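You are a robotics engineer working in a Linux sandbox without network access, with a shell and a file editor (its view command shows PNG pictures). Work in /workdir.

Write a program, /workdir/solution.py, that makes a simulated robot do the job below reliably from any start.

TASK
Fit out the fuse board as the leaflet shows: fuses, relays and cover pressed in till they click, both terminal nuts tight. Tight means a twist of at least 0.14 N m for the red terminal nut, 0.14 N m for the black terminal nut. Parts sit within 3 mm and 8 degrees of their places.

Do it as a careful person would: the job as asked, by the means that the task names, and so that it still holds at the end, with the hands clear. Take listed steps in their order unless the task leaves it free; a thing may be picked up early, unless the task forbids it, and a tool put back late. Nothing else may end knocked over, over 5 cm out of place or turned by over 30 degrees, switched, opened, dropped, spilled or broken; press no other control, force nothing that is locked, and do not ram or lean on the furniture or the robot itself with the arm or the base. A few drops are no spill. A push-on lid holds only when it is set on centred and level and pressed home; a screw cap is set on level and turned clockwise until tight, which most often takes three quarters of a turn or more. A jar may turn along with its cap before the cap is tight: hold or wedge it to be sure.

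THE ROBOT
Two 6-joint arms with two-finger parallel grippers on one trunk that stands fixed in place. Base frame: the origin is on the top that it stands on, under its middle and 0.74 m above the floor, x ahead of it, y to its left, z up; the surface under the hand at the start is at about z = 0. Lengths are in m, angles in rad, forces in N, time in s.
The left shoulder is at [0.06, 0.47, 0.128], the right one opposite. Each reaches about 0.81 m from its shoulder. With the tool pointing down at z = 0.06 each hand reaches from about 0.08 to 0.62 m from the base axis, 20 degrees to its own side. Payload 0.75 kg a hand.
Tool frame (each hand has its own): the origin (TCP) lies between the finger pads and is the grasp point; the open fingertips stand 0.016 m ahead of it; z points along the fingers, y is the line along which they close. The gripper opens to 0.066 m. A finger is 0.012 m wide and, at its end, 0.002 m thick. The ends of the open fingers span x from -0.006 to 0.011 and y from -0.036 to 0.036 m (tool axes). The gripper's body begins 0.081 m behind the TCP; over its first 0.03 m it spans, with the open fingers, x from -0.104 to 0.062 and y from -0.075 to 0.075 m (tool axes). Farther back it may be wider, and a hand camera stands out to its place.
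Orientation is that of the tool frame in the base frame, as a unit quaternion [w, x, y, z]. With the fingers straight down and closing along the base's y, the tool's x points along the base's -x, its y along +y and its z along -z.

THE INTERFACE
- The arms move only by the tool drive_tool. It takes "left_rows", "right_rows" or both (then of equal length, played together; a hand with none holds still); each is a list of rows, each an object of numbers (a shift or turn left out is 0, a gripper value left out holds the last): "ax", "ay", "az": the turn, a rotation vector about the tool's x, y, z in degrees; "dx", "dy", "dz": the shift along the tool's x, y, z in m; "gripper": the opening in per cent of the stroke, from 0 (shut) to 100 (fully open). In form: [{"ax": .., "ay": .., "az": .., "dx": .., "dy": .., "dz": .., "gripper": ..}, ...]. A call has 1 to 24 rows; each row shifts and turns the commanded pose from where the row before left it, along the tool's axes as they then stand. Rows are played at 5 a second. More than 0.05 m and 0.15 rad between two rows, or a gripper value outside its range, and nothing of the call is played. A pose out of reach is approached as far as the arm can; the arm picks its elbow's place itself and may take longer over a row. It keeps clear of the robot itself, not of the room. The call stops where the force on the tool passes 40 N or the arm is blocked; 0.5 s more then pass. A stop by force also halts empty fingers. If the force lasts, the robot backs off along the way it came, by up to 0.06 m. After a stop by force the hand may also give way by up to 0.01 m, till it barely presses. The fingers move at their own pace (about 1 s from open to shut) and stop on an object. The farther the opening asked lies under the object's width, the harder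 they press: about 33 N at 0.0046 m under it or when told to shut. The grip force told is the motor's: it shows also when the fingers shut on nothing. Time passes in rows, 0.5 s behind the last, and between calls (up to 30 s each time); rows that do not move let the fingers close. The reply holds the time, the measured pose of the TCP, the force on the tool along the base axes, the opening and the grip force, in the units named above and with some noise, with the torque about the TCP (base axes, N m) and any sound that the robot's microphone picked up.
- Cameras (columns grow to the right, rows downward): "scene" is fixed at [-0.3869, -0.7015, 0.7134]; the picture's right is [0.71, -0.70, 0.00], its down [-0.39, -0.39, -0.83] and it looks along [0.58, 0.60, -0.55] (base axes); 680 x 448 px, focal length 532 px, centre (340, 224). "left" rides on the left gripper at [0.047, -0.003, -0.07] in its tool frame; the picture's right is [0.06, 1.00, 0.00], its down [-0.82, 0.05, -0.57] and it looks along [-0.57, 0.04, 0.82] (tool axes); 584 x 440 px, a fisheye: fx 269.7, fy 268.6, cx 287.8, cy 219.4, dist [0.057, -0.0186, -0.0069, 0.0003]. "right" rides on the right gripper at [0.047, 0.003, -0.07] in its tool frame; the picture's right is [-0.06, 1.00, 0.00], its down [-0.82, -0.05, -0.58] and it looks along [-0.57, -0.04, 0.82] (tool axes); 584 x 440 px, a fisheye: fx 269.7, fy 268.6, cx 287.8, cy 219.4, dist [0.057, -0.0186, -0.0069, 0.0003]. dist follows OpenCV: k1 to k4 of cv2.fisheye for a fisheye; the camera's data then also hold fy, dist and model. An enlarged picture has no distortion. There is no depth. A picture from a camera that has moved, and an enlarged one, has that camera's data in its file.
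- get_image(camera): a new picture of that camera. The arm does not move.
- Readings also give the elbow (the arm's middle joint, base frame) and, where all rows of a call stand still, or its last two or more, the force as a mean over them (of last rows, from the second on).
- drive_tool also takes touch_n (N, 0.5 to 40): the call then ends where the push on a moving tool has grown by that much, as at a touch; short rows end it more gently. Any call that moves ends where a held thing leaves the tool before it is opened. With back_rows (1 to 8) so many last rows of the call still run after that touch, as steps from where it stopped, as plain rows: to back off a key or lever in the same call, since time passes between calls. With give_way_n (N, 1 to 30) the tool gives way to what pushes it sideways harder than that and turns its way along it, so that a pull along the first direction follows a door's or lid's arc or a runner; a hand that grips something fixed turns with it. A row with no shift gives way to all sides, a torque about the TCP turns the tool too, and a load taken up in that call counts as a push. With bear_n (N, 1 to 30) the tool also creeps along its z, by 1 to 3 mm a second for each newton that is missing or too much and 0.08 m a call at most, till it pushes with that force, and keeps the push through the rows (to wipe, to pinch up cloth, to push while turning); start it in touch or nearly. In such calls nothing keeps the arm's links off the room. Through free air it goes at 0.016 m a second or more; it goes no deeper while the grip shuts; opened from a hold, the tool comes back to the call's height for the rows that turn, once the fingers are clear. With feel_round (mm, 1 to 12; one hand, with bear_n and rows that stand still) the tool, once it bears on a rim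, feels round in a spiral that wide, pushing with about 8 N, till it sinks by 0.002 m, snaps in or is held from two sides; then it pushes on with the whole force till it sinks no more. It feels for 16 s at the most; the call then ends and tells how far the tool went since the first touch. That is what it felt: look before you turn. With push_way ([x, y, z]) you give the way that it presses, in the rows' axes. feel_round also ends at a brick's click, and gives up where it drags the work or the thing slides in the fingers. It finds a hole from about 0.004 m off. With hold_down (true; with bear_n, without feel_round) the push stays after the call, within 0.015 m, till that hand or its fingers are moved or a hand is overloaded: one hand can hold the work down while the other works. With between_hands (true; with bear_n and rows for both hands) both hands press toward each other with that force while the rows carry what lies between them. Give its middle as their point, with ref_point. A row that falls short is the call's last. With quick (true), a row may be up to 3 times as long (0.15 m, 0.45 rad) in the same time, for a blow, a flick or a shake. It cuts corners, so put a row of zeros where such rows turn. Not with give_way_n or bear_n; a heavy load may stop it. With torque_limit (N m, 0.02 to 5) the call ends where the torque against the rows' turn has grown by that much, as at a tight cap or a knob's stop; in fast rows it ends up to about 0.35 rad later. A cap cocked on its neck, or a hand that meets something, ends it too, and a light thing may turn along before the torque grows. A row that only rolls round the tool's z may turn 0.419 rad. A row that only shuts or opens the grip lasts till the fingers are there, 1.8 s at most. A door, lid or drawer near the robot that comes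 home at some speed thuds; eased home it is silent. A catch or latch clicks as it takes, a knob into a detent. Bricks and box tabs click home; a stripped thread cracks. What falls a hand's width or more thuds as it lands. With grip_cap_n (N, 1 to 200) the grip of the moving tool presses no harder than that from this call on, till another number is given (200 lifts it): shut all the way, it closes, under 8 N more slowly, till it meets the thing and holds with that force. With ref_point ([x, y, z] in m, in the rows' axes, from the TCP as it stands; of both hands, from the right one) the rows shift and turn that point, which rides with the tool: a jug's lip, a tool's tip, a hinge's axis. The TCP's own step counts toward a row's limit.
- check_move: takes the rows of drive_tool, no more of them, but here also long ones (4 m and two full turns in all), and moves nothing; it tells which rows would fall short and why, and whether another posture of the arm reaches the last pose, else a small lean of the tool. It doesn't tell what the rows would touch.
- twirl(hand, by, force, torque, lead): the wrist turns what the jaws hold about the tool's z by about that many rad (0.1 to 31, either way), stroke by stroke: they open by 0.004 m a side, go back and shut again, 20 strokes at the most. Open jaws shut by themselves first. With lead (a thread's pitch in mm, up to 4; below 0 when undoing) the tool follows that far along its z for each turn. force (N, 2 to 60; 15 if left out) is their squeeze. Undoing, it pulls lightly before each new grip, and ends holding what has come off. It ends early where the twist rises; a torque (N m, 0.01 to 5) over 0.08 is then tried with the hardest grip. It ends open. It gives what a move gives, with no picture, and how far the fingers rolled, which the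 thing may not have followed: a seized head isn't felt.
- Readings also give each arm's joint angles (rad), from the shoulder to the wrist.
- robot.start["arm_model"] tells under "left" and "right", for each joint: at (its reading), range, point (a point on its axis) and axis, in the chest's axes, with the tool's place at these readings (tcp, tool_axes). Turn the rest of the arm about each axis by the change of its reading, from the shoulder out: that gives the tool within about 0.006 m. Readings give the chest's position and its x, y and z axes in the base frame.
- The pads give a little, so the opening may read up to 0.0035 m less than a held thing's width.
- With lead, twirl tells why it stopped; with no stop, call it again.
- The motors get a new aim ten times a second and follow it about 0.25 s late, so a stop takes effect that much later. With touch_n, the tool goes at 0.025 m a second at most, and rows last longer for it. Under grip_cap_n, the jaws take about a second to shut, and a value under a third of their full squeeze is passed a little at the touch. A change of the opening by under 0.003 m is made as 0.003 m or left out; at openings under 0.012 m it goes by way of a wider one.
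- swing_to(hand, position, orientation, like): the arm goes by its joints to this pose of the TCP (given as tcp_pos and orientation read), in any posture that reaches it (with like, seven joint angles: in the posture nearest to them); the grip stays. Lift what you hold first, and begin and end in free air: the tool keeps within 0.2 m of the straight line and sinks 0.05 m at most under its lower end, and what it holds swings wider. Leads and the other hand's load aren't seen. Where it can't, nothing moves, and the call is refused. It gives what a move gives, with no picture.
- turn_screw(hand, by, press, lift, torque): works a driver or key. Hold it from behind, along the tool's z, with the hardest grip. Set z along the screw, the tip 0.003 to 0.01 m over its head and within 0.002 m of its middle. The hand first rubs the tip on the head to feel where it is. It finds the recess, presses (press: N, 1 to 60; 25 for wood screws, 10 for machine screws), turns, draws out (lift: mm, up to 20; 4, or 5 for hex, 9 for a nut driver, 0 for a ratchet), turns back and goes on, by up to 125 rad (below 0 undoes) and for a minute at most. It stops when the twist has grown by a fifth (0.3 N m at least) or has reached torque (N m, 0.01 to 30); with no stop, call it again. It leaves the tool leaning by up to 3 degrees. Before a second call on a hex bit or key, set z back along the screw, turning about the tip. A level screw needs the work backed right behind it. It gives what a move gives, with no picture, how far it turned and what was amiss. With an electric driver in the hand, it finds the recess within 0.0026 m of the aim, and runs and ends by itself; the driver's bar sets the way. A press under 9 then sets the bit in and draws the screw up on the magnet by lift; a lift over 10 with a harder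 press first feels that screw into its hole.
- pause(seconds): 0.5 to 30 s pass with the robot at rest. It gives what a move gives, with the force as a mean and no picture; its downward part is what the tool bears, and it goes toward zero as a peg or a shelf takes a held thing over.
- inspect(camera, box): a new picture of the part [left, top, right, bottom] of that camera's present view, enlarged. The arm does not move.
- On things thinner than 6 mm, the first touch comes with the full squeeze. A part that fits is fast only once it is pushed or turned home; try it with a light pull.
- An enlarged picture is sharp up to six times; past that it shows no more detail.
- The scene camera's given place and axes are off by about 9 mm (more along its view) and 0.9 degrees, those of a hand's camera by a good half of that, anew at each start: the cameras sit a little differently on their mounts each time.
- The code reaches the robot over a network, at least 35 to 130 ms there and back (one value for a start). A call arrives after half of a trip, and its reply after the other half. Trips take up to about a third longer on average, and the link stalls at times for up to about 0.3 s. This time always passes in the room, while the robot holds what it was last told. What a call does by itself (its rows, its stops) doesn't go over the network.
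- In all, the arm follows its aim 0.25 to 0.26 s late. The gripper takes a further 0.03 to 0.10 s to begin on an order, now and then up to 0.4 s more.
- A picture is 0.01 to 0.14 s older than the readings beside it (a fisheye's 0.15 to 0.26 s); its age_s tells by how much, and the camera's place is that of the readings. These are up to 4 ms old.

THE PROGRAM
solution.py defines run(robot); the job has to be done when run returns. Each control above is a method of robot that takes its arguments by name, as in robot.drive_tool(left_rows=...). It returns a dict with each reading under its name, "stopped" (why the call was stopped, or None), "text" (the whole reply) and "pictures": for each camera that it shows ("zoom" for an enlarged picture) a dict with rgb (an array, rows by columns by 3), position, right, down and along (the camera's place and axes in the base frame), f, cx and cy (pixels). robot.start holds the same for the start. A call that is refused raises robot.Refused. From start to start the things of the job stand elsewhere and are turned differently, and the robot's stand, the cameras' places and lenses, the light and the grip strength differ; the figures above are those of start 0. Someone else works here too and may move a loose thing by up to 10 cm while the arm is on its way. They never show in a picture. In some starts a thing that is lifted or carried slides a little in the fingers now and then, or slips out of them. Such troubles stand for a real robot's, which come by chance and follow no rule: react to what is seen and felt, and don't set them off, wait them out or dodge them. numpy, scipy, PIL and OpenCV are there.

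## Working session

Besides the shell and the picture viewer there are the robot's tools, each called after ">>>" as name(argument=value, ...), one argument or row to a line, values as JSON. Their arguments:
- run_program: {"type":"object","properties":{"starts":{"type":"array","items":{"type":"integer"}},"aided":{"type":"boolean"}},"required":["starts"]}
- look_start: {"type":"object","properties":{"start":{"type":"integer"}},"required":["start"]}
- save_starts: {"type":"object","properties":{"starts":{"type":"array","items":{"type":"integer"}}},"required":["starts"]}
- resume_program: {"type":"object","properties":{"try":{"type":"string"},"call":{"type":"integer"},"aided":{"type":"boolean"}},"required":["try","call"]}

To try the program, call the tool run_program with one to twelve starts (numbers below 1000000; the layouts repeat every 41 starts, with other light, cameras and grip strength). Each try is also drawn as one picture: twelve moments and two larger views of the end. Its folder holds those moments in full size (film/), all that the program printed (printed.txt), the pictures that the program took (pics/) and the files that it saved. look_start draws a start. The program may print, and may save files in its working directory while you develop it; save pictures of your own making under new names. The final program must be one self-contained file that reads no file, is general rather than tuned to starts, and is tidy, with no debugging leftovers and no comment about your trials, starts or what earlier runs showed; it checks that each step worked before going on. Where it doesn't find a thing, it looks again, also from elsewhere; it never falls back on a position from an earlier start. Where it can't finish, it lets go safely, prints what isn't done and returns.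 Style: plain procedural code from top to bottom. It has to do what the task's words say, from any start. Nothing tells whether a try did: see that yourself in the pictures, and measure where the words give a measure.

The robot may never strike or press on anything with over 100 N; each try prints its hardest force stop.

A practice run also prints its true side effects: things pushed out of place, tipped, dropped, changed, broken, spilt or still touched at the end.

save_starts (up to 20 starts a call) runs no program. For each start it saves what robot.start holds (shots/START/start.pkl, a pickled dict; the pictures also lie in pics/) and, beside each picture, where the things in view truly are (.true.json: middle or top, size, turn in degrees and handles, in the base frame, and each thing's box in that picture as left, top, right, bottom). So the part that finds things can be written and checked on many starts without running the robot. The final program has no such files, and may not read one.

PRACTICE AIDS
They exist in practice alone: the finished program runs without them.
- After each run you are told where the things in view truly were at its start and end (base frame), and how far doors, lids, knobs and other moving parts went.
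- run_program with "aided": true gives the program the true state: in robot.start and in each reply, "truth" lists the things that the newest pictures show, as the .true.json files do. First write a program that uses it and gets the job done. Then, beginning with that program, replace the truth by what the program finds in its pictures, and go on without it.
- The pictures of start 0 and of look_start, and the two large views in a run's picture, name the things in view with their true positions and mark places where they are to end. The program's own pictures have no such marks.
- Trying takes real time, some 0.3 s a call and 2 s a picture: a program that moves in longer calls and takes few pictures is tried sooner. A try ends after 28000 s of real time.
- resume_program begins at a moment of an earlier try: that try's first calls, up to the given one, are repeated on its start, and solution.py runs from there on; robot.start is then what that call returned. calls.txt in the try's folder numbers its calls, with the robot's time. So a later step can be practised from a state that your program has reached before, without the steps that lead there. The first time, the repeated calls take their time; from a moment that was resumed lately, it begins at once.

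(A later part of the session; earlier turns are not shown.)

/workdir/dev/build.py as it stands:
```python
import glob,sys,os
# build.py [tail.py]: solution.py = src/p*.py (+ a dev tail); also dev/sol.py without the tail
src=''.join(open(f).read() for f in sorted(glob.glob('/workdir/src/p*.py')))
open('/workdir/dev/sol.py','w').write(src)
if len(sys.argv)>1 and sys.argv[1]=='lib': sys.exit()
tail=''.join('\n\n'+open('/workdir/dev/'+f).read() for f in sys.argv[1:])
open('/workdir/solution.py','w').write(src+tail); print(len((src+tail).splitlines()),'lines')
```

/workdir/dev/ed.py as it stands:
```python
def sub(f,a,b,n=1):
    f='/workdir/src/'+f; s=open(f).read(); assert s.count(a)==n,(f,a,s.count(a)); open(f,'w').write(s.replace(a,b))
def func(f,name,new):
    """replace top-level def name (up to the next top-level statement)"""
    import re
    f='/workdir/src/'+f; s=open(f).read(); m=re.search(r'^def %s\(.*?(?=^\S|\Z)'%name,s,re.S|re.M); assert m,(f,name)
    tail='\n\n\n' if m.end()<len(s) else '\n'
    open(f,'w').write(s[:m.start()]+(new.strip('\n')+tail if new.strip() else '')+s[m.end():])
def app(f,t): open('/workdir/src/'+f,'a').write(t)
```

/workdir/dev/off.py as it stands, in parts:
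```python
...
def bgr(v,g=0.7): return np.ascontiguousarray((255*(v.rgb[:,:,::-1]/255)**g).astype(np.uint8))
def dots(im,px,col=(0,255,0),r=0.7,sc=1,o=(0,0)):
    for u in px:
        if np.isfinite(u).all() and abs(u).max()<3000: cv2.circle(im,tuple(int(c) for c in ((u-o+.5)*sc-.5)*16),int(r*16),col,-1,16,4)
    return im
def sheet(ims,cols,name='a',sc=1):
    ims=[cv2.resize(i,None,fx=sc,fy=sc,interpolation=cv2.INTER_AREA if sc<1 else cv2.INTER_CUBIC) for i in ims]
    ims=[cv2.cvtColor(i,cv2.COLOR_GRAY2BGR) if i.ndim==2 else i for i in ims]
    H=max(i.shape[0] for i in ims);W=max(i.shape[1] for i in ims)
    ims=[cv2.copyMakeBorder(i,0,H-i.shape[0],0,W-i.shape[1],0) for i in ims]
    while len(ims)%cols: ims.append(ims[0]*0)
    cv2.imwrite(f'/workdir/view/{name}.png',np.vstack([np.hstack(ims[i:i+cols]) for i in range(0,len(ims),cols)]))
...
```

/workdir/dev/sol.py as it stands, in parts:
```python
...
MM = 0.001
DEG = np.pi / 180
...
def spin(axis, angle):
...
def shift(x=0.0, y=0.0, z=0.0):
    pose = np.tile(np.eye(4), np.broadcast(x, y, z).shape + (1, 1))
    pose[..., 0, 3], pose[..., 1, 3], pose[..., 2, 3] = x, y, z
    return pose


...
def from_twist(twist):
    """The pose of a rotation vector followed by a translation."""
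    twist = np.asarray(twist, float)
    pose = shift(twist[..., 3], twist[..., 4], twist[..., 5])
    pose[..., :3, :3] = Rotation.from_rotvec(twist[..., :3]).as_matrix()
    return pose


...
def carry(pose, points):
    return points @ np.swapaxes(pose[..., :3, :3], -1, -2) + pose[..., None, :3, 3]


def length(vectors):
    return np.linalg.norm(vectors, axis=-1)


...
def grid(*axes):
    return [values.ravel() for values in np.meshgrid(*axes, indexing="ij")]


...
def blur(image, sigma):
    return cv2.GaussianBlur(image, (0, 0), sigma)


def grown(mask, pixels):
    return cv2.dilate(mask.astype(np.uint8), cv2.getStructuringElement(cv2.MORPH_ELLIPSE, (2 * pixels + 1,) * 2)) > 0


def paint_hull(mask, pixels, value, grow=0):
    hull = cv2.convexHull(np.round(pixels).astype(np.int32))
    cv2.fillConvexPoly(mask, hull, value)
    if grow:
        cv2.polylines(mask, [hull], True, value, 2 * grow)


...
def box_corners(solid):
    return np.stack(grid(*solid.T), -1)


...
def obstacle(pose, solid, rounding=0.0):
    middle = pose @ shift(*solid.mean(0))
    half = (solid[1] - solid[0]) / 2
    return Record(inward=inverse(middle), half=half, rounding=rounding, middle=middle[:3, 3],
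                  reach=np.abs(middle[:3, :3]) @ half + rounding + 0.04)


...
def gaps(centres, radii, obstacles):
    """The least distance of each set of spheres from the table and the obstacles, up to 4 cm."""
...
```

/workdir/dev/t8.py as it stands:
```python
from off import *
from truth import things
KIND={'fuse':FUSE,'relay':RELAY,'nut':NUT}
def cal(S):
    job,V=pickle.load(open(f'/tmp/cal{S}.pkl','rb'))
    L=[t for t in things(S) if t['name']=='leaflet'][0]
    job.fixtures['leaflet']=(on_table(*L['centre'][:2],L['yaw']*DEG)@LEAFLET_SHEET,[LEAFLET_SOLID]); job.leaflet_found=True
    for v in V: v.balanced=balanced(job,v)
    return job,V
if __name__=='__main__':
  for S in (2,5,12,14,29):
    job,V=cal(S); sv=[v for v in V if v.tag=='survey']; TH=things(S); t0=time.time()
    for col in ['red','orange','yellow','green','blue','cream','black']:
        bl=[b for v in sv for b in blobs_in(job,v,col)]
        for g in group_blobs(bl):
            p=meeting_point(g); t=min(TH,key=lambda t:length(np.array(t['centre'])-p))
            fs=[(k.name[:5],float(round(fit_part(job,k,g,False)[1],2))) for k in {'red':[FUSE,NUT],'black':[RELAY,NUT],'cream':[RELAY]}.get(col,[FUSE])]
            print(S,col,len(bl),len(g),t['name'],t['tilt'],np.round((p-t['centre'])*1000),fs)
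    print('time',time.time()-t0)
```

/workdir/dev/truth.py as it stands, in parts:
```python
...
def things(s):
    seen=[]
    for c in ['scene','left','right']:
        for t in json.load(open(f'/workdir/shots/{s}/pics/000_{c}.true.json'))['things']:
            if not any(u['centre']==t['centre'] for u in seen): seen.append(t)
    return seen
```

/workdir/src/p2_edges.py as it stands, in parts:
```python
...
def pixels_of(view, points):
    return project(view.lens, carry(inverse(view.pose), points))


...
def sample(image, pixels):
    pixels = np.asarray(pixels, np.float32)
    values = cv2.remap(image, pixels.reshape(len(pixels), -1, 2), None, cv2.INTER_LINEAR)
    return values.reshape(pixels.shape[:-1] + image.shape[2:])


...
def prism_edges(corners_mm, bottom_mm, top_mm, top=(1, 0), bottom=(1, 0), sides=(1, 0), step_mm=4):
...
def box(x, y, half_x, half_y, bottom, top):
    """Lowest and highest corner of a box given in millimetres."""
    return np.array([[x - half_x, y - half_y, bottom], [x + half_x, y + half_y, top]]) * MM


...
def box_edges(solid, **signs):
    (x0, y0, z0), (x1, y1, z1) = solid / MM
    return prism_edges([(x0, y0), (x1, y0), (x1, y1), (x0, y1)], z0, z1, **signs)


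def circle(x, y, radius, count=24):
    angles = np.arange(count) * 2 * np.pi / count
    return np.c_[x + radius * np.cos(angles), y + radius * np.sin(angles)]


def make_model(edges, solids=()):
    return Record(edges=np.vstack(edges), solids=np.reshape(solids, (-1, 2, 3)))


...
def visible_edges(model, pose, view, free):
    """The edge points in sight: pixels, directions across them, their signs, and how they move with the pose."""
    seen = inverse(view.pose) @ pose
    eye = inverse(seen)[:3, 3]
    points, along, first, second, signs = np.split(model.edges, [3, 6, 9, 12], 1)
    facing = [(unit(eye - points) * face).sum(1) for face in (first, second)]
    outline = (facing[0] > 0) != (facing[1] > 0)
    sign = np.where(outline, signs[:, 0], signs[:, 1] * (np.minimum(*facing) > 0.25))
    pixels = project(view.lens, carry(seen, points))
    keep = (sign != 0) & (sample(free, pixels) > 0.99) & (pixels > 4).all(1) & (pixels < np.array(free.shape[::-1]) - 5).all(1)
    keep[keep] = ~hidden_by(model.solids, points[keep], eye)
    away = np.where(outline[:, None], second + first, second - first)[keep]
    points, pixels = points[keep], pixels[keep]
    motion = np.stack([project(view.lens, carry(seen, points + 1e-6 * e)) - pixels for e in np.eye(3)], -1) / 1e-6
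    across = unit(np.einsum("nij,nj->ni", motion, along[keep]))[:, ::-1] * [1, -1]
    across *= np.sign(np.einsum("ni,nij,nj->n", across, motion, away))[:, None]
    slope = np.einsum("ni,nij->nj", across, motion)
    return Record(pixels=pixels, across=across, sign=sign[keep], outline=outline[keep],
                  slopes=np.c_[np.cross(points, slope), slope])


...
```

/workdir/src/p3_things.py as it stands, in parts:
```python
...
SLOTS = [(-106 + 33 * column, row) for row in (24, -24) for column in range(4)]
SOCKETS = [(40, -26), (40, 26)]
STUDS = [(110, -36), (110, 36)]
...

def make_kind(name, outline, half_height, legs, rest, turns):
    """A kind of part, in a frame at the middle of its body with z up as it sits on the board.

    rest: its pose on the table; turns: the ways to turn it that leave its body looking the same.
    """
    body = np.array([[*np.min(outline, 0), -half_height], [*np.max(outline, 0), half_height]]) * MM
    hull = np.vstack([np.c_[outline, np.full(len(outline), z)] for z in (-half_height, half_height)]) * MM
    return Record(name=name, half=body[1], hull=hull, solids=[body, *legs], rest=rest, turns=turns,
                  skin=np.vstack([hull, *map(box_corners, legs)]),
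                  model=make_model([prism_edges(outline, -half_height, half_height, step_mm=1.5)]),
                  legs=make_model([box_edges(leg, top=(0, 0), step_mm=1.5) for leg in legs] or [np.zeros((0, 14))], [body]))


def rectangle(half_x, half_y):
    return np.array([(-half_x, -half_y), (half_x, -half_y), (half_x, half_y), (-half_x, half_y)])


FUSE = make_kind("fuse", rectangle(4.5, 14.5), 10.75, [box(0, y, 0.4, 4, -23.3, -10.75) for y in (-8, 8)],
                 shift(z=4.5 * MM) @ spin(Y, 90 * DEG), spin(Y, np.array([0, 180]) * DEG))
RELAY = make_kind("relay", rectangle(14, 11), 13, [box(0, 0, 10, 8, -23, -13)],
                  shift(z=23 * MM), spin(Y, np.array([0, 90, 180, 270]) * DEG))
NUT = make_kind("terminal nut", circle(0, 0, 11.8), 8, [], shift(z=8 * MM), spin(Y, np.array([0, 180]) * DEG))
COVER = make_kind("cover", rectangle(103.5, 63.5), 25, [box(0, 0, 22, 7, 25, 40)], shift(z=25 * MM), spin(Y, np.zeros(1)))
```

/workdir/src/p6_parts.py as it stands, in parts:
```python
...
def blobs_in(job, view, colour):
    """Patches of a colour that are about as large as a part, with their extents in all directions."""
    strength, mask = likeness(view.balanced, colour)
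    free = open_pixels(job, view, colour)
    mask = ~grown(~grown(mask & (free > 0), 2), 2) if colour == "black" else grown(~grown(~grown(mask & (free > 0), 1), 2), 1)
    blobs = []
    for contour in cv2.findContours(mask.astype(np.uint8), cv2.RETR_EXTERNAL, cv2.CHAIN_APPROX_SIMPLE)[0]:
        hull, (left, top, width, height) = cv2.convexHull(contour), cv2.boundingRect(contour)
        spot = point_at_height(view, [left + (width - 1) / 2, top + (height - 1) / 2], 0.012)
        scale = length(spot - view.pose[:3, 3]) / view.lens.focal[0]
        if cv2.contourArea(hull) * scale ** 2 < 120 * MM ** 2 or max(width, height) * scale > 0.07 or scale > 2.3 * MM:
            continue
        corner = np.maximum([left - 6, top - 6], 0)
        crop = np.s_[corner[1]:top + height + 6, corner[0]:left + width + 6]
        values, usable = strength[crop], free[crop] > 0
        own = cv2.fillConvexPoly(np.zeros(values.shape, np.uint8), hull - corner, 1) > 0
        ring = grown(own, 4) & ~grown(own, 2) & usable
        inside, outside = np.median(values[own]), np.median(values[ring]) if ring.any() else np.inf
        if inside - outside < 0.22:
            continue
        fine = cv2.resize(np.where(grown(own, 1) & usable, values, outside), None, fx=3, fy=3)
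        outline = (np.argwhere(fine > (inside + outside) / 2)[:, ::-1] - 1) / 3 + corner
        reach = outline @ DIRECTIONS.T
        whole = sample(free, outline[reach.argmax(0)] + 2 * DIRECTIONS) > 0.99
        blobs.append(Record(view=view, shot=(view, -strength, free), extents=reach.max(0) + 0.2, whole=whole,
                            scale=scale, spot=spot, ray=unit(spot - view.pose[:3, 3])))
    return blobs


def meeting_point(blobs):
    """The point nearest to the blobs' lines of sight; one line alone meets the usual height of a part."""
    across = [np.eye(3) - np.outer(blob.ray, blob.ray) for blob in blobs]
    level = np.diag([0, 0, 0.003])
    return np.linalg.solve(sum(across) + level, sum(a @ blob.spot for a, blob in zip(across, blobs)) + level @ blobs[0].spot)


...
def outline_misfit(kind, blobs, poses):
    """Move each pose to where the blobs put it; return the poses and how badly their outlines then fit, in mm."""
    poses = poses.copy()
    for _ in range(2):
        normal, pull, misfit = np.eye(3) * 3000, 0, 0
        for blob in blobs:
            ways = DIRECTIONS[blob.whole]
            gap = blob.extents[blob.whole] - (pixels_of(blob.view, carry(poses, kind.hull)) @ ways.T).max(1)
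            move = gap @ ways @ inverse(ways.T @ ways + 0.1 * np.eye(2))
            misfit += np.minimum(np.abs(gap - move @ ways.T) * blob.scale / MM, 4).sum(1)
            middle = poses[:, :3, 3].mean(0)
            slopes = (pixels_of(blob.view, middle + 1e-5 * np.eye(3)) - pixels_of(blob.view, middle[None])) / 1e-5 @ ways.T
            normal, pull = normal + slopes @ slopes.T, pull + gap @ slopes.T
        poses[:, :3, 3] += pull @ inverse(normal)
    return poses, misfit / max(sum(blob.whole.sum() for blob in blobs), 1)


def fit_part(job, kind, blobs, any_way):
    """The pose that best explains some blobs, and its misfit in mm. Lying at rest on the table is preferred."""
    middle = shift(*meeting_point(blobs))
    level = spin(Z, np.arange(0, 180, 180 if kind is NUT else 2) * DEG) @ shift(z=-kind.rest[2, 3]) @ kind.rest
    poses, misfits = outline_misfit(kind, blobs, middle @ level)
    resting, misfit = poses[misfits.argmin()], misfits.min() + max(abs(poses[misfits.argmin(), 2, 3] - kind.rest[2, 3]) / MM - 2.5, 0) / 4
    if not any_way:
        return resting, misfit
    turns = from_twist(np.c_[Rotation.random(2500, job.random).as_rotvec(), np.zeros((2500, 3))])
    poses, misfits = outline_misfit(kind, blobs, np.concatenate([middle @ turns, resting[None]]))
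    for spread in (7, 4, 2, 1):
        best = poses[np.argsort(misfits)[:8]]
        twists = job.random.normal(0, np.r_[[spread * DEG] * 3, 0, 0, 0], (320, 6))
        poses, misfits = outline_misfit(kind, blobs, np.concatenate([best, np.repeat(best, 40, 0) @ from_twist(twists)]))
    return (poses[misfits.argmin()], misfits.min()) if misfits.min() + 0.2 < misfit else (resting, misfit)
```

```bash
cd /workdir && python3 - <<'E'
import sys; sys.path.insert(0,'dev')
from ed import *
# ---- edge models with rounded edges
func('p2_edges.py','make_model','''
def make_model(edges, solids=(), rounding=0.0):
    return Record(edges=np.vstack(edges), solids=np.reshape(solids, (-1, 2, 3)), rounding=rounding)
''')
sub('p2_edges.py','''    return Record(pixels=pixels, across=across, sign=sign[keep],''','''    pixels = pixels + across * (model.rounding * outline[keep] * length(slope))[:, None]
    return Record(pixels=pixels, across=across, sign=sign[keep],''')
s=open('src/p3_things.py').read()
s=s[:s.index('\n\ndef make_kind')]+'''

def rectangle(half_x, half_y):
    return np.array([(-half_x, -half_y), (half_x, -half_y), (half_x, half_y), (-half_x, half_y)])


def make_kind(name, core, half_height, rounding, legs, **more):
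    """A kind of part, in a frame at the middle of the body that is gripped, with z up as it sits on the board.

    core and half_height: the body without its rounded edges; legs: boxes for the rest of the part.
    rest: its pose on the table; ends: the turns that leave its body looking the same;
    entry: how far above its seat it meets the board.
    """
    hull = np.vstack([np.c_[core, np.full(len(core), z)] for z in (-half_height, half_height)]) * MM
    half = hull.max(0) + rounding * MM
    solids = [np.array([-half, half]), *legs]
    skin = [np.stack(grid(*[np.linspace(low, high, int((high - low) / 0.02) + 2) for low, high in solid.T]), -1) for solid in solids]
    return Record(name=name, half=half, hull=hull, solids=solids, skin=np.vstack(skin), **more,
                  model=make_model([prism_edges(core, -half_height, half_height, step_mm=1.5)], (), rounding * MM),
                  legs=make_model([box_edges(leg, step_mm=1.5) for leg in legs], solids[:1]))


FUSE = make_kind("fuse", rectangle(3.1, 13.1), 9, 1.3, [box(0, y, 0.4, 4, -23.5, -10.5) for y in (-8, 8)],
                 rest=shift(z=4.5 * MM) @ spin(Y, 90 * DEG), ends=spin(Y, np.arange(2) * np.pi), entry=13 * MM)
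RELAY = make_kind("relay", rectangle(12.5, 9.5), 12.5, 1.5, [box(0, 0, 10, 8, -22, -14)],
                  rest=shift(z=22 * MM), ends=spin(Y, np.arange(4) * np.pi / 2), entry=15.5 * MM)
NUT = make_kind("terminal nut", circle(0, 0, 11.5), 4.5, 0.6, [box(0, 0, 7, 7, -11, -5)],
                rest=shift(z=11 * MM), ends=spin(Y, np.arange(2) * np.pi), entry=13 * MM)
COVER = make_kind("cover", rectangle(21, 6), 6.5, 1, [box(0, 0, 103.5, 63.5, -57.5, -7.5)],
                  rest=shift(z=57.5 * MM), ends=spin(Y, np.zeros(1)), entry=8 * MM)

# What the leaflet asks for, in its order: colour, kind and seat on the board.
FUSE_COLOURS = ["blue", "red", "orange", "green", "yellow", "green", "yellow", "orange"]
STEPS = ([(colour, FUSE, (*slot, 49)) for colour, slot in zip(FUSE_COLOURS, SLOTS)]
         + [(colour, RELAY, (*socket, 48)) for colour, socket in zip(("cream", "black"), SOCKETS)]
         + [(colour, NUT, (*stud, 40.4)) for colour, stud in zip(("black", "red"), STUDS)]
         + [("clear", COVER, (-28, 0, 77.5))])
'''
open('src/p3_things.py','w').write(s)
sub('p6_parts.py','''@ ways.T).max(1)
''','''@ ways.T).max(1)
            gap -= kind.model.rounding / blob.scale
''')
func('p6_parts.py','fit_part','''
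def rest_poses(kind, yaws):
    """The ways a kind lies on the table, about the middle of its body."""
    return spin(Z, np.array(yaws) * DEG) @ shift(z=-kind.rest[2, 3]) @ kind.rest


def fit_outlines(job, kind, blobs):
    """The pose of the body that best explains some blobs, and its misfit in mm. Lying at rest is preferred."""
    middle = shift(*meeting_point(blobs))
    poses, misfits = outline_misfit(kind, blobs, middle @ rest_poses(kind, np.arange(0, 180, 180 if kind is NUT else 2)))
    resting = poses[misfits.argmin()]
    misfit = misfits.min() + max(abs(resting[2, 3] - kind.rest[2, 3]) / MM - 3, 0) / 8
    lenience = 0.12 if kind is FUSE else 0.6
    if misfit < 0.15 + lenience:
        return resting, misfit
    turns = from_twist(np.c_[Rotation.random(1500, job.random).as_rotvec(), np.zeros((1500, 3))])
    poses, misfits = outline_misfit(kind, blobs, np.concatenate([middle @ turns, resting[None]]))
    for spread in (8, 4, 2, 1):
        best = poses[np.argsort(misfits)[:8]]
        twists = job.random.normal(0, np.r_[[spread * DEG] * 3, 0, 0, 0], (240, 6))
        poses, misfits = outline_misfit(kind, blobs, np.concatenate([best, np.repeat(best, 30, 0) @ from_twist(twists)]))
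    return (poses[misfits.argmin()], misfits.min() + lenience) if misfits.min() + lenience < misfit else (resting, misfit)


def leg_evidence(kind, pose, blobs):
    """How plainly the views show the edges of a part's blades or pins in this pose."""
    rises = [np.zeros(10)]
    for blob in blobs:
        image, shown = blob.view.balanced, outline_misfit(kind, [blob], pose[None])[0][0]
        edges = visible_edges(kind.legs, shown, blob.view, blob.view.free)
        if len(edges.pixels):
            across, along = edges.across[:, None], edges.across[:, None, ::-1] * [1, -1]
            line = edges.pixels[:, None] + np.arange(-3, 3.1)[:, None] * across
            profile = sum(sample(image, line + k * along) for k in (-1.5, 0, 1.5)) / 3
            steps = length(profile[:, 2:] - profile[:, :-2])
            lengthwise = length(sample(image, line + 1.5 * along) - sample(image, line - 1.5 * along)).mean(1)
            rises.append(np.clip(steps.max(1) - 0.5 * steps.min(1) - lengthwise, 0, 0.25))
    return np.concatenate(rises).mean()


def choose_end(job, kind, pose, blobs):
    """Turn a fitted body so that its legs are where the views and the ground allow. Also tells how sure that is."""
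    poses = pose @ kind.ends
    ground = [obstacle(job.board, solid) for solid in job.fixtures["board"][1]]
    room = gaps(carry(poses, kind.skin), 0, ground) / MM
    scores = np.array([leg_evidence(kind, pose, blobs) for pose in poses]) - 0.03 * np.maximum(np.abs(room) - 3, 0)
    if kind is not FUSE:
        scores += 0.05 * poses[:, 2, 2]
    return poses[scores.argmax()], np.diff(np.sort(scores))[-1]


def identify(job, colour, blobs):
    """Which kind of part a group of blobs shows and how it lies, or None."""
    kinds = {kind.name: kind for named, kind, _ in STEPS if named == colour}.values()
    (pose, misfit), kind = min(((fit_outlines(job, kind, blobs), kind) for kind in kinds), key=lambda fit: fit[0][1])
    if misfit > (2.0 if colour in ("black", "cream") else 3.5):
        return None
    pose, sureness = choose_end(job, kind, pose, blobs)
    return Record(kind=kind, pose=pose, misfit=misfit, sureness=sureness)
''')
E
python3 dev/build.py lib; cd dev; sed -i "s/    for v in V: v.balanced=balanced(job,v)/    job.fixtures['board']=job.board,BOARD_SOLIDS+RACK_SOLIDS\n    for v in V: v.balanced=balanced(job,v)/" t8.py; cat > t13.py <<'E'
from t8 import *
def centre(kind,pose): return carry(pose,((kind.skin.min(0)+kind.skin.max(0))/2)[None])[0]
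def draw(kind,pose,v,size=100):
    u=pixels_of(v,pose[None,:3,3])[0].astype(int); o=u-size//2
    im=cv2.resize(cv2.getRectSubPix(bgr(v,.8),(size,size),tuple(map(float,o+(size-1)/2))),None,fx=2,fy=2,interpolation=cv2.INTER_CUBIC)
    one=np.ones_like(v.free)
    dots(im,visible_edges(kind.model,pose,v,one).pixels,(255,0,255),.8,2,o); dots(im,visible_edges(kind.legs,pose,v,one).pixels,(255,255,0),.8,2,o); return im
if __name__=='__main__':
  ims=[]
  for S in (2,5,12,14,29):
    job,V=cal(S); sv=[v for v in V if v.tag=='survey']
    for t in things(S):
        if t['name'] in('leaflet','fuse cover'): continue
        col=t['name'].split()[0]; c=np.array(t['centre'])
        vs=[v for v in V if v.tag==t]
        # add the nearest other view
        others=sorted([v for v in V if v not in vs and v.tag!='fingers'],key=lambda v:length(v.pose[:3,3]-c)) if 0 else sorted([v for v in V if not any(v is w for w in vs)],key=lambda v:length(v.pose[:3,3]-c))
        bl=[]
        for v in vs+others:
            b=[b for b in blobs_in(job,v,col) if length(np.cross(b.ray,c-b.spot))<0.012]
            if b and all(b[0].ray@x.ray<0.9 for x in bl): bl.append(b[0])
            if len(bl)==2: break
        t0=time.time(); f=identify(job,col,bl)
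        if f is None: print(S,t['name'],'None',len(bl)); continue
        print(S,t['name'],f.kind.name,t['tilt'],'tilt %.0f'%(np.arccos(f.pose[2,2])/DEG),np.round((centre(f.kind,f.pose)-c)*1000,1),'mis %.2f sure %.3f t %.2f'%(f.misfit,f.sureness,time.time()-t0),[round(b.scale*1000,1) for b in bl] if 0 else '')
        if f.sureness<0.05 or t['tilt'] not in(0,90) or f.misfit>0.6: ims+=[draw(f.kind,f.pose,b.view) for b in bl]
  sheet(ims[:54],9)
E
python3 t13.py
```

```text
2 blue fuse fuse 90 tilt 90 [-3.2 -0.6  0.7] mis 0.40 sure 0.084 t 0.04 
2 red fuse fuse 90 tilt 90 [-1.8  0.6  1.2] mis 0.35 sure 0.089 t 0.15 
2 orange fuse fuse 90 tilt 90 [-1.5 -0.1 -0.5] mis 0.20 sure 0.129 t 0.01 
2 green fuse fuse 90 tilt 93 [-1.   0.6  1. ] mis 0.48 sure 0.090 t 0.04 
2 yellow fuse fuse 100 tilt 90 [-1.1 -0.7 -2.7] mis 0.32 sure 0.143 t 0.04 
2 green fuse fuse 90 tilt 90 [-1.1  0.5  0.1] mis 0.38 sure 0.134 t 0.04 
2 yellow fuse fuse 90 tilt 90 [-1.6 -0.9 -0.7] mis 0.60 sure 0.046 t 0.04 
2 orange fuse fuse 90 tilt 112 [ 0.9 -1.   1.2] mis 0.38 sure 0.066 t 0.04 
2 black relay relay 0 tilt 0 [-3.  -0.8  2.9] mis 1.36 sure 0.313 t 0.14 
2 cream relay relay 0 tilt 0 [-0.6  0.1 -0.6] mis 0.26 sure 0.289 t 0.02 
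2 red terminal nut terminal nut 0 tilt 0 [-3.  -0.2 -0.7] mis 0.17 sure 0.133 t 0.04 
2 black terminal nut terminal nut 0 tilt 0 [-1.4 -0.1 -1.6] mis 0.24 sure 0.050 t 0.04 
5 blue fuse fuse 90 tilt 90 [ 1.  -1.1  1.9] mis 0.34 sure 0.137 t 0.04 
5 red fuse fuse 90 tilt 90 [4.8 0.1 0.8] mis 0.27 sure 0.090 t 0.11 
5 orange fuse fuse 90 tilt 91 [ 1.2 -3.3  2.1] mis 0.37 sure 0.010 t 0.04 
5 green fuse fuse 90 tilt 90 [ 2.9  1.6 -1.1] mis 0.35 sure 0.194 t 0.04 
5 yellow fuse fuse 0 tilt 168 [ 1.2 -0.7 11.4] mis 0.67 sure 0.051 t 0.04 
5 green fuse fuse 90 tilt 83 [ 3.8 -0.5  4.2] mis 0.52 sure 0.138 t 0.04 
5 yellow fuse fuse 90 tilt 90 [ 2.4  0.3 -0.4] mis 0.30 sure 0.111 t 0.04 
5 orange fuse fuse 90 tilt 85 [ 4.6 -3.1 -0.1] mis 0.41 sure 0.045 t 0.04 
5 black relay relay 0 tilt 0 [ 4.2 -1.4  3.8] mis 1.56 sure 0.266 t 0.14 
5 cream relay relay 0 tilt 0 [ 4.4 -0.8  0.2] mis 0.45 sure 0.164 t 0.01 
5 red terminal nut terminal nut 0 tilt 0 [-1.5 -0.5 -0.5] mis 0.33 sure 0.137 t 0.04 
5 black terminal nut terminal nut 0 tilt 0 [-4.9 -1.7 -1.6] mis 1.22 sure 0.125 t 0.09 
12 blue fuse fuse 101 tilt 98 [-0.1 -0.7 -1.1] mis 0.29 sure 0.136 t 0.04 
12 red fuse fuse 90 tilt 103 [ 1.  -1.4  3.5] mis 0.46 sure 0.082 t 0.14 
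12 orange fuse fuse 90 tilt 90 [ 1.2 -0.9 -0.3] mis 0.34 sure 0.190 t 0.03 
12 green fuse fuse 90 tilt 104 [ 2.2 -0.5  3.8] mis 0.64 sure 0.090 t 0.02 
12 yellow fuse fuse 90 tilt 86 [ 0.3 -1.1 -0.2] mis 0.41 sure 0.103 t 0.03 
12 green fuse fuse 84 tilt 85 [ 0.1 -0.4 -0.5] mis 0.27 sure 0.111 t 0.04 
12 yellow fuse fuse 90 tilt 90 [ 1.4 -0.2 -0.4] mis 0.27 sure 0.170 t 0.04 
12 orange fuse fuse 90 tilt 90 [ 1.7 -0.5  0. ] mis 0.28 sure 0.176 t 0.04 
12 black relay relay 0 tilt 0 [ 1.5  0.  -3.3] mis 1.21 sure 0.044 t 0.14 
12 cream relay relay 0 tilt 0 [-0.1 -1.4  0.7] mis 0.71 sure 0.057 t 0.01 
12 red terminal nut terminal nut 0 tilt 0 [-1.2 -0.7 -2.8] mis 0.28 sure 0.014 t 0.02 
12 black terminal nut terminal nut 0 tilt 0 [ 0.3 -1.  -4.2] mis 1.23 sure 0.034 t 0.08 
14 blue fuse fuse 108 tilt 114 [0.6 2.6 0.8] mis 0.31 sure 0.136 t 0.04 
14 red fuse fuse 90 tilt 89 [ 1.3  2.5 -0. ] mis 0.38 sure 0.105 t 0.15 
14 orange fuse fuse 90 tilt 90 [ 1.2  2.3 -1.9] mis 0.28 sure 0.114 t 0.04 
14 green fuse fuse 51 tilt 54 [-0.   1.7 -1. ] mis 0.35 sure 0.062 t 0.04 
14 yellow fuse fuse 90 tilt 90 [-0.2  3.9 -2.3] mis 0.22 sure 0.097 t 0.01 
14 green fuse fuse 90 tilt 88 [ 0.9  3.6 -1.1] mis 0.50 sure 0.134 t 0.04 
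14 yellow fuse fuse 90 tilt 90 [ 1.1  2.2 -0.2] mis 0.28 sure 0.091 t 0.04 
14 orange fuse fuse 90 tilt 90 [-0.1  2.5  1.3] mis 0.41 sure 0.085 t 0.04 
14 black relay relay 0 tilt 0 [3.7 2.8 1.1] mis 1.87 sure 0.242 t 0.16 
14 cream relay relay 0 tilt 0 [ 2.4  2.7 -1.2] mis 0.31 sure 0.265 t 0.02 
14 red terminal nut terminal nut 0 tilt 0 [ 1.7  2.7 -0.3] mis 0.24 sure 0.080 t 0.05 
14 black terminal nut terminal nut 0 tilt 0 [ 3.   3.1 -2.3] mis 0.30 sure 0.077 t 0.04 
29 blue fuse fuse 90 tilt 89 [0.7 4.3 0.4] mis 0.40 sure 0.040 t 0.04 
29 red fuse fuse 71 tilt 70 [-4.6  3.1 -1. ] mis 0.32 sure 0.075 t 0.16 
29 orange fuse fuse 90 tilt 90 [-0.5 -1.7  0.3] mis 0.18 sure 0.195 t 0.01 
29 green fuse fuse 84 tilt 105 [-2.5  3.6  3.1] mis 0.33 sure 0.071 t 0.04 
29 yellow fuse fuse 90 tilt 89 [-4.6  0.6 -0. ] mis 0.44 sure 0.118 t 0.04 
29 green fuse fuse 90 tilt 90 [-4.1  4.7 -1.6] mis 0.24 sure 0.147 t 0.01 
29 yellow fuse fuse 90 tilt 90 [-5.8  0.5  0.2] mis 0.23 sure 0.163 t 0.01 
29 orange fuse fuse 90 tilt 88 [-0.5 -0.6  0. ] mis 0.31 sure 0.154 t 0.04 
29 black relay relay 0 tilt 180 [-0.3  3.4  6. ] mis 0.38 sure 0.032 t 0.12 
29 cream relay relay 0 tilt 0 [-4.1 -0.6  0.2] mis 0.35 sure 0.187 t 0.02 
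29 red terminal nut terminal nut 0 tilt 0 [ 4.8 -1.   1.5] mis 0.40 sure 0.136 t 0.04 
29 black terminal nut terminal nut 0 tilt 180 [3.1 0.1 1.4] mis 0.55 sure 0.006 t 0.02 
```

View /workdir/view/a.png

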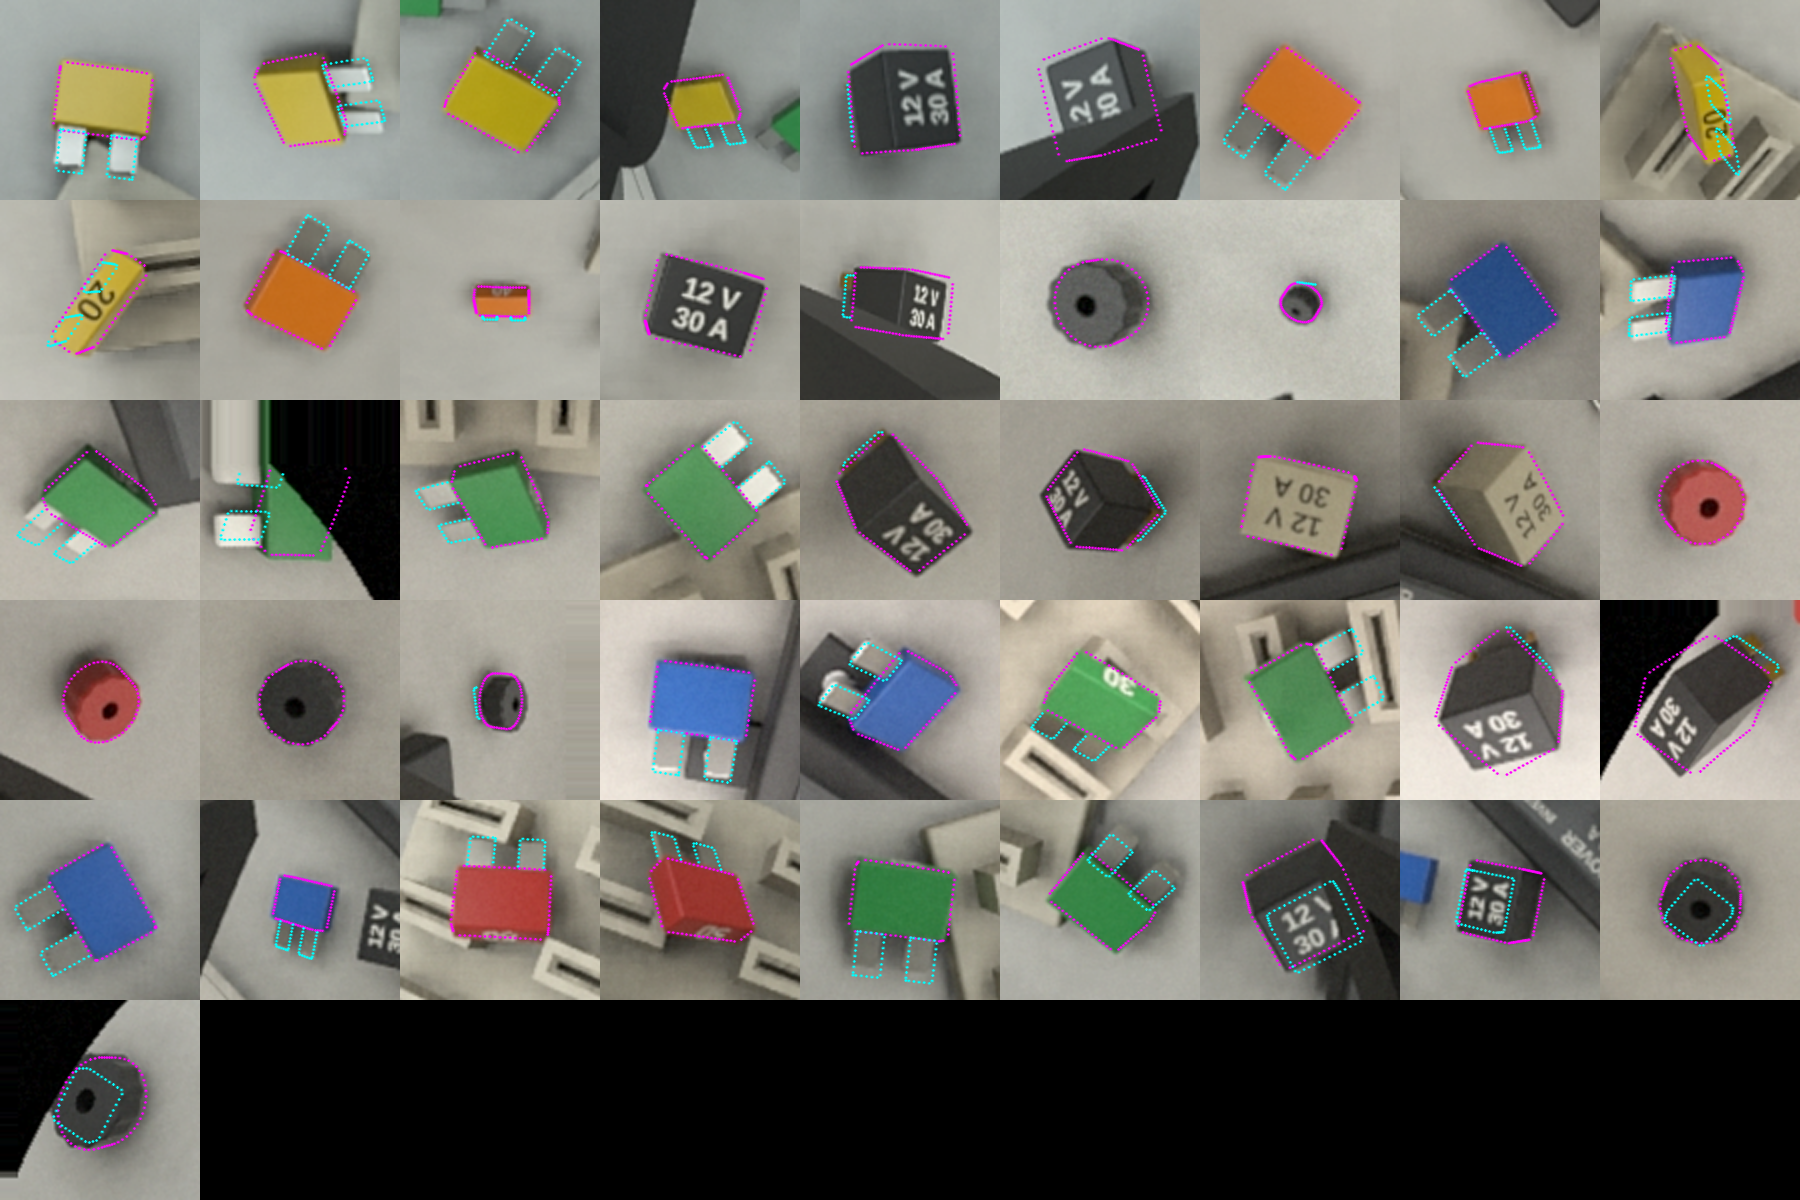

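```bash
cd /workdir && python3 - <<'E'
import sys; sys.path.insert(0,'dev')
from ed import *
sub('p6_parts.py','''        fine = cv2.resize(np.where(grown(own, 1) & usable, values, outside), None, fx=3, fy=3)
        outline = (np.argwhere(fine > (inside + outside) / 2)[:, ::-1] - 1) / 3 + corner
''','''        fine = blur(cv2.resize(values, None, fx=3, fy=3), 2)
        brink = (np.hypot(*np.gradient(fine)) > 0.03 * (inside - outside)) & (cv2.Laplacian(fine, -1) < 0)
        brink &= np.kron(grown(own, 1) & usable, np.ones((3, 3), bool)) & (fine > 0.3 * inside + 0.7 * outside)
        if brink.sum() < 30:
            continue
        outline = (np.argwhere(brink)[:, ::-1] - 1) / 3 + corner
''')
func('p6_parts.py','leg_evidence','''
def leg_evidence(kind, pose, blobs):
    """Whether the views show (above 0) or deny the edges of a part's blades or pins in this pose."""
    rises = [np.zeros(20)]
    for blob in blobs:
        view, shown = blob.view, outline_misfit(kind, [blob], pose[None])[0][0]
        beside = view.free.copy()
        paint_hull(beside, pixels_of(view, carry(shown, box_corners(kind.solids[0]))), 0, 2)
        edges = visible_edges(kind.legs, shown, view, beside)
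        if len(edges.pixels):
            across, along = edges.across[:, None], edges.across[:, None, ::-1] * [1, -1]
            line = edges.pixels[:, None] + np.arange(-3, 3.1)[:, None] * across
            profiles = [sample(view.balanced, line + k * along) for k in (-1.5, 0, 1.5)]
            steps = length(sum(profiles)[:, 2:] - sum(profiles)[:, :-2]) / 3
            sharpness = steps.max(1) - steps.min(1) - 0.5 * length(profiles[0] - profiles[2]).mean(1)
            rises.append(np.clip(sharpness, 0, 0.25) - 0.045)
    return np.concatenate(rises).mean()
''')
sub('p6_parts.py','''    scores = np.array([leg_evidence(kind, pose, blobs) for pose in poses]) - 0.03 * np.maximum(np.abs(room) - 3, 0)
    if kind is not FUSE:
        scores += 0.05 * poses[:, 2, 2]
''','''    scores = np.array([leg_evidence(kind, pose, blobs) for pose in poses]) - 0.02 * np.maximum(np.abs(room) - 4, 0)
    if kind is not FUSE:
        scores += 0.1 * poses[:, 2, 2]
''')
E
python3 dev/build.py lib; cd dev; python3 t13.py | awk '{printf "%s | ", $0; if (NR%2==0) print ""}' | sed 's/terminal //g'
```

```text
2 blue fuse fuse 90 tilt 90 [-3.3 -0.6  0.6] mis 0.15 sure 0.104 t 0.01  | 2 red fuse fuse 90 tilt 90 [-1.9  0.4  1. ] mis 0.25 sure 0.133 t 0.12  | 
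2 orange fuse fuse 90 tilt 90 [-1.5 -0.3 -0.2] mis 0.29 sure 0.125 t 0.04  | 2 green fuse fuse 90 tilt 90 [-1.   0.6  0.6] mis 0.25 sure 0.096 t 0.01  | 
2 yellow fuse fuse 100 tilt 90 [-1.1 -0.8 -2.8] mis 0.44 sure 0.120 t 0.04  | 2 green fuse fuse 90 tilt 90 [-1.2  0.1 -0.5] mis 0.16 sure 0.156 t 0.01  | 
2 yellow fuse fuse 90 tilt 90 [-1.8 -0.7 -0.6] mis 0.29 sure 0.048 t 0.04  | 2 orange fuse fuse 90 tilt 90 [-0.  -0.8 -1.4] mis 0.20 sure 0.062 t 0.01  | 
2 black relay relay 0 tilt 0 [-3.3 -1.   3.5] mis 1.44 sure 0.276 t 0.14  | 2 cream relay relay 0 tilt 0 [-0.6  0.2 -0.2] mis 0.39 sure 0.194 t 0.02  | 
2 red nut nut 0 tilt 0 [-2.9 -0.1 -1. ] mis 0.12 sure 0.216 t 0.04  | 2 black nut nut 0 tilt 0 [-1.7 -0.  -1.2] mis 0.27 sure 0.212 t 0.05  | 
5 blue fuse fuse 90 tilt 90 [ 0.9 -1.1  1.6] mis 0.15 sure 0.140 t 0.01  | 5 red fuse fuse 90 tilt 90 [4.8 0.1 0.7] mis 0.11 sure 0.137 t 0.12  | 
5 orange fuse fuse 90 tilt 90 [ 1.4 -3.5  1.6] mis 0.15 sure 0.068 t 0.01  | 5 green fuse fuse 90 tilt 90 [ 2.8  1.6 -1.3] mis 0.28 sure 0.171 t 0.04  | 
5 yellow fuse fuse 0 tilt 170 [ 1.3 -0.5 11.6] mis 0.85 sure 0.036 t 0.04  | 5 green fuse fuse 90 tilt 88 [ 3.8 -0.5  4.8] mis 0.48 sure 0.122 t 0.04  | 
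5 yellow fuse fuse 90 tilt 90 [ 2.2  0.4 -0.3] mis 0.17 sure 0.127 t 0.01  | 5 orange fuse fuse 90 tilt 90 [ 4.3 -3.1  0.5] mis 0.13 sure 0.064 t 0.01  | 
5 black relay relay 0 tilt 14 [ 6.3 -1.2  4.6] mis 1.88 sure 0.158 t 0.15  | 5 cream relay relay 0 tilt 0 [ 4.4 -0.8  0.7] mis 0.58 sure 0.217 t 0.02  | 
5 red nut nut 0 tilt 0 [-1.5 -0.4 -0.4] mis 0.32 sure 0.228 t 0.03  | 5 black nut nut 0 tilt 0 [-5.2 -1.9 -1.7] mis 1.54 sure 0.202 t 0.13  | 
12 blue fuse fuse 101 tilt 98 [-0.3 -0.7 -1.3] mis 0.33 sure 0.128 t 0.04  | 12 red fuse fuse 90 tilt 98 [ 0.9 -1.8  3. ] mis 0.31 sure 0.100 t 0.12  | 
12 orange fuse fuse 90 tilt 90 [ 1.3 -0.8 -0.2] mis 0.25 sure 0.165 t 0.01  | 12 green fuse fuse 90 tilt 106 [ 2.  -0.5  3.9] mis 0.58 sure 0.067 t 0.03  | 
12 yellow fuse fuse 90 tilt 90 [ 0.3 -1.1 -0.1] mis 0.22 sure 0.096 t 0.01  | 12 green fuse fuse 84 tilt 83 [ 0.1 -0.4 -0.9] mis 0.36 sure 0.130 t 0.04  | 
12 yellow fuse fuse 90 tilt 90 [ 1.6 -0.2 -0.1] mis 0.24 sure 0.150 t 0.01  | 12 orange fuse fuse 90 tilt 90 [ 1.8 -0.6  0.2] mis 0.27 sure 0.174 t 0.04  | 
12 black relay relay 0 tilt 0 [ 1.  -0.1 -2.5] mis 1.12 sure 0.061 t 0.14  | 12 cream relay relay 0 tilt 0 [ 0.2 -1.4  1.1] mis 0.81 sure 0.115 t 0.04  | 
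12 red nut nut 0 tilt 0 [-1.2 -0.7 -2.9] mis 0.43 sure 0.200 t 0.04  | 12 black nut nut 0 tilt 0 [ 0.3 -1.  -4.4] mis 1.51 sure 0.192 t 0.13  | 
14 blue fuse fuse 108 tilt 101 [ 0.2  2.5 -0.8] mis 0.51 sure 0.158 t 0.04  | 14 red fuse fuse 90 tilt 90 [ 1.2  2.4 -0.1] mis 0.26 sure 0.131 t 0.11  | 
14 orange fuse fuse 90 tilt 90 [ 1.1  2.3 -1.7] mis 0.34 sure 0.140 t 0.04  | 14 green fuse fuse 51 tilt 62 [ 0.   1.3 -0.4] mis 0.56 sure 0.090 t 0.03  | 
14 yellow fuse fuse 90 tilt 90 [-0.1  4.  -2.4] mis 0.40 sure 0.116 t 0.03  | 14 green fuse fuse 90 tilt 90 [ 1.   3.4 -1. ] mis 0.25 sure 0.147 t 0.01  | 
14 yellow fuse fuse 90 tilt 90 [ 0.9  2.1 -0.2] mis 0.23 sure 0.110 t 0.01  | 14 orange fuse fuse 90 tilt 90 [-0.2  2.7  1.2] mis 0.12 sure 0.072 t 0.01  | 
14 black relay relay 0 tilt 0 [3.5 3.  1.5] mis 1.78 sure 0.263 t 0.14  | 14 cream relay relay 0 tilt 0 [ 2.3  2.7 -0.7] mis 0.35 sure 0.212 t 0.02  | 
14 red nut nut 0 tilt 0 [ 1.8  2.7 -0.5] mis 0.21 sure 0.226 t 0.04  | 14 black nut nut 0 tilt 0 [ 2.6  3.  -1.6] mis 0.31 sure 0.205 t 0.03  | 
29 blue fuse fuse 90 tilt 90 [ 0.9  4.1 -0.4] mis 0.24 sure 0.068 t 0.01  | 29 red fuse fuse 71 tilt 72 [-4.2  3.2 -0.6] mis 0.58 sure 0.077 t 0.15  | 
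29 orange fuse fuse 90 tilt 90 [-0.5 -1.9  0.4] mis 0.22 sure 0.178 t 0.01  | 29 green fuse fuse 84 tilt 79 [-3.4  4.1 -0.8] mis 0.41 sure 0.070 t 0.04  | 
29 yellow fuse fuse 90 tilt 91 [-4.5  0.7  0. ] mis 0.47 sure 0.114 t 0.05  | 29 green fuse fuse 90 tilt 90 [-4.1  4.9 -1.5] mis 0.19 sure 0.169 t 0.01  | 
29 yellow fuse fuse 90 tilt 90 [-5.9  0.5  0.2] mis 0.39 sure 0.171 t 0.04  | 29 orange fuse fuse 90 tilt 90 [-0.6 -1.   0.5] mis 0.24 sure 0.130 t 0.01  | 
29 black relay relay 0 tilt 0 [-0.3  3.4 -0.9] mis 0.48 sure 0.107 t 0.10  | 29 cream relay relay 0 tilt 0 [-4.2 -0.6  0.7] mis 0.32 sure 0.218 t 0.02  | 
29 red nut nut 0 tilt 0 [ 4.7 -1.   1.7] mis 0.32 sure 0.271 t 0.04  | 29 black nut nut 0 tilt 0 [ 3.3  0.3 -5.5] mis 0.91 sure 0.169 t 0.14  | 
```

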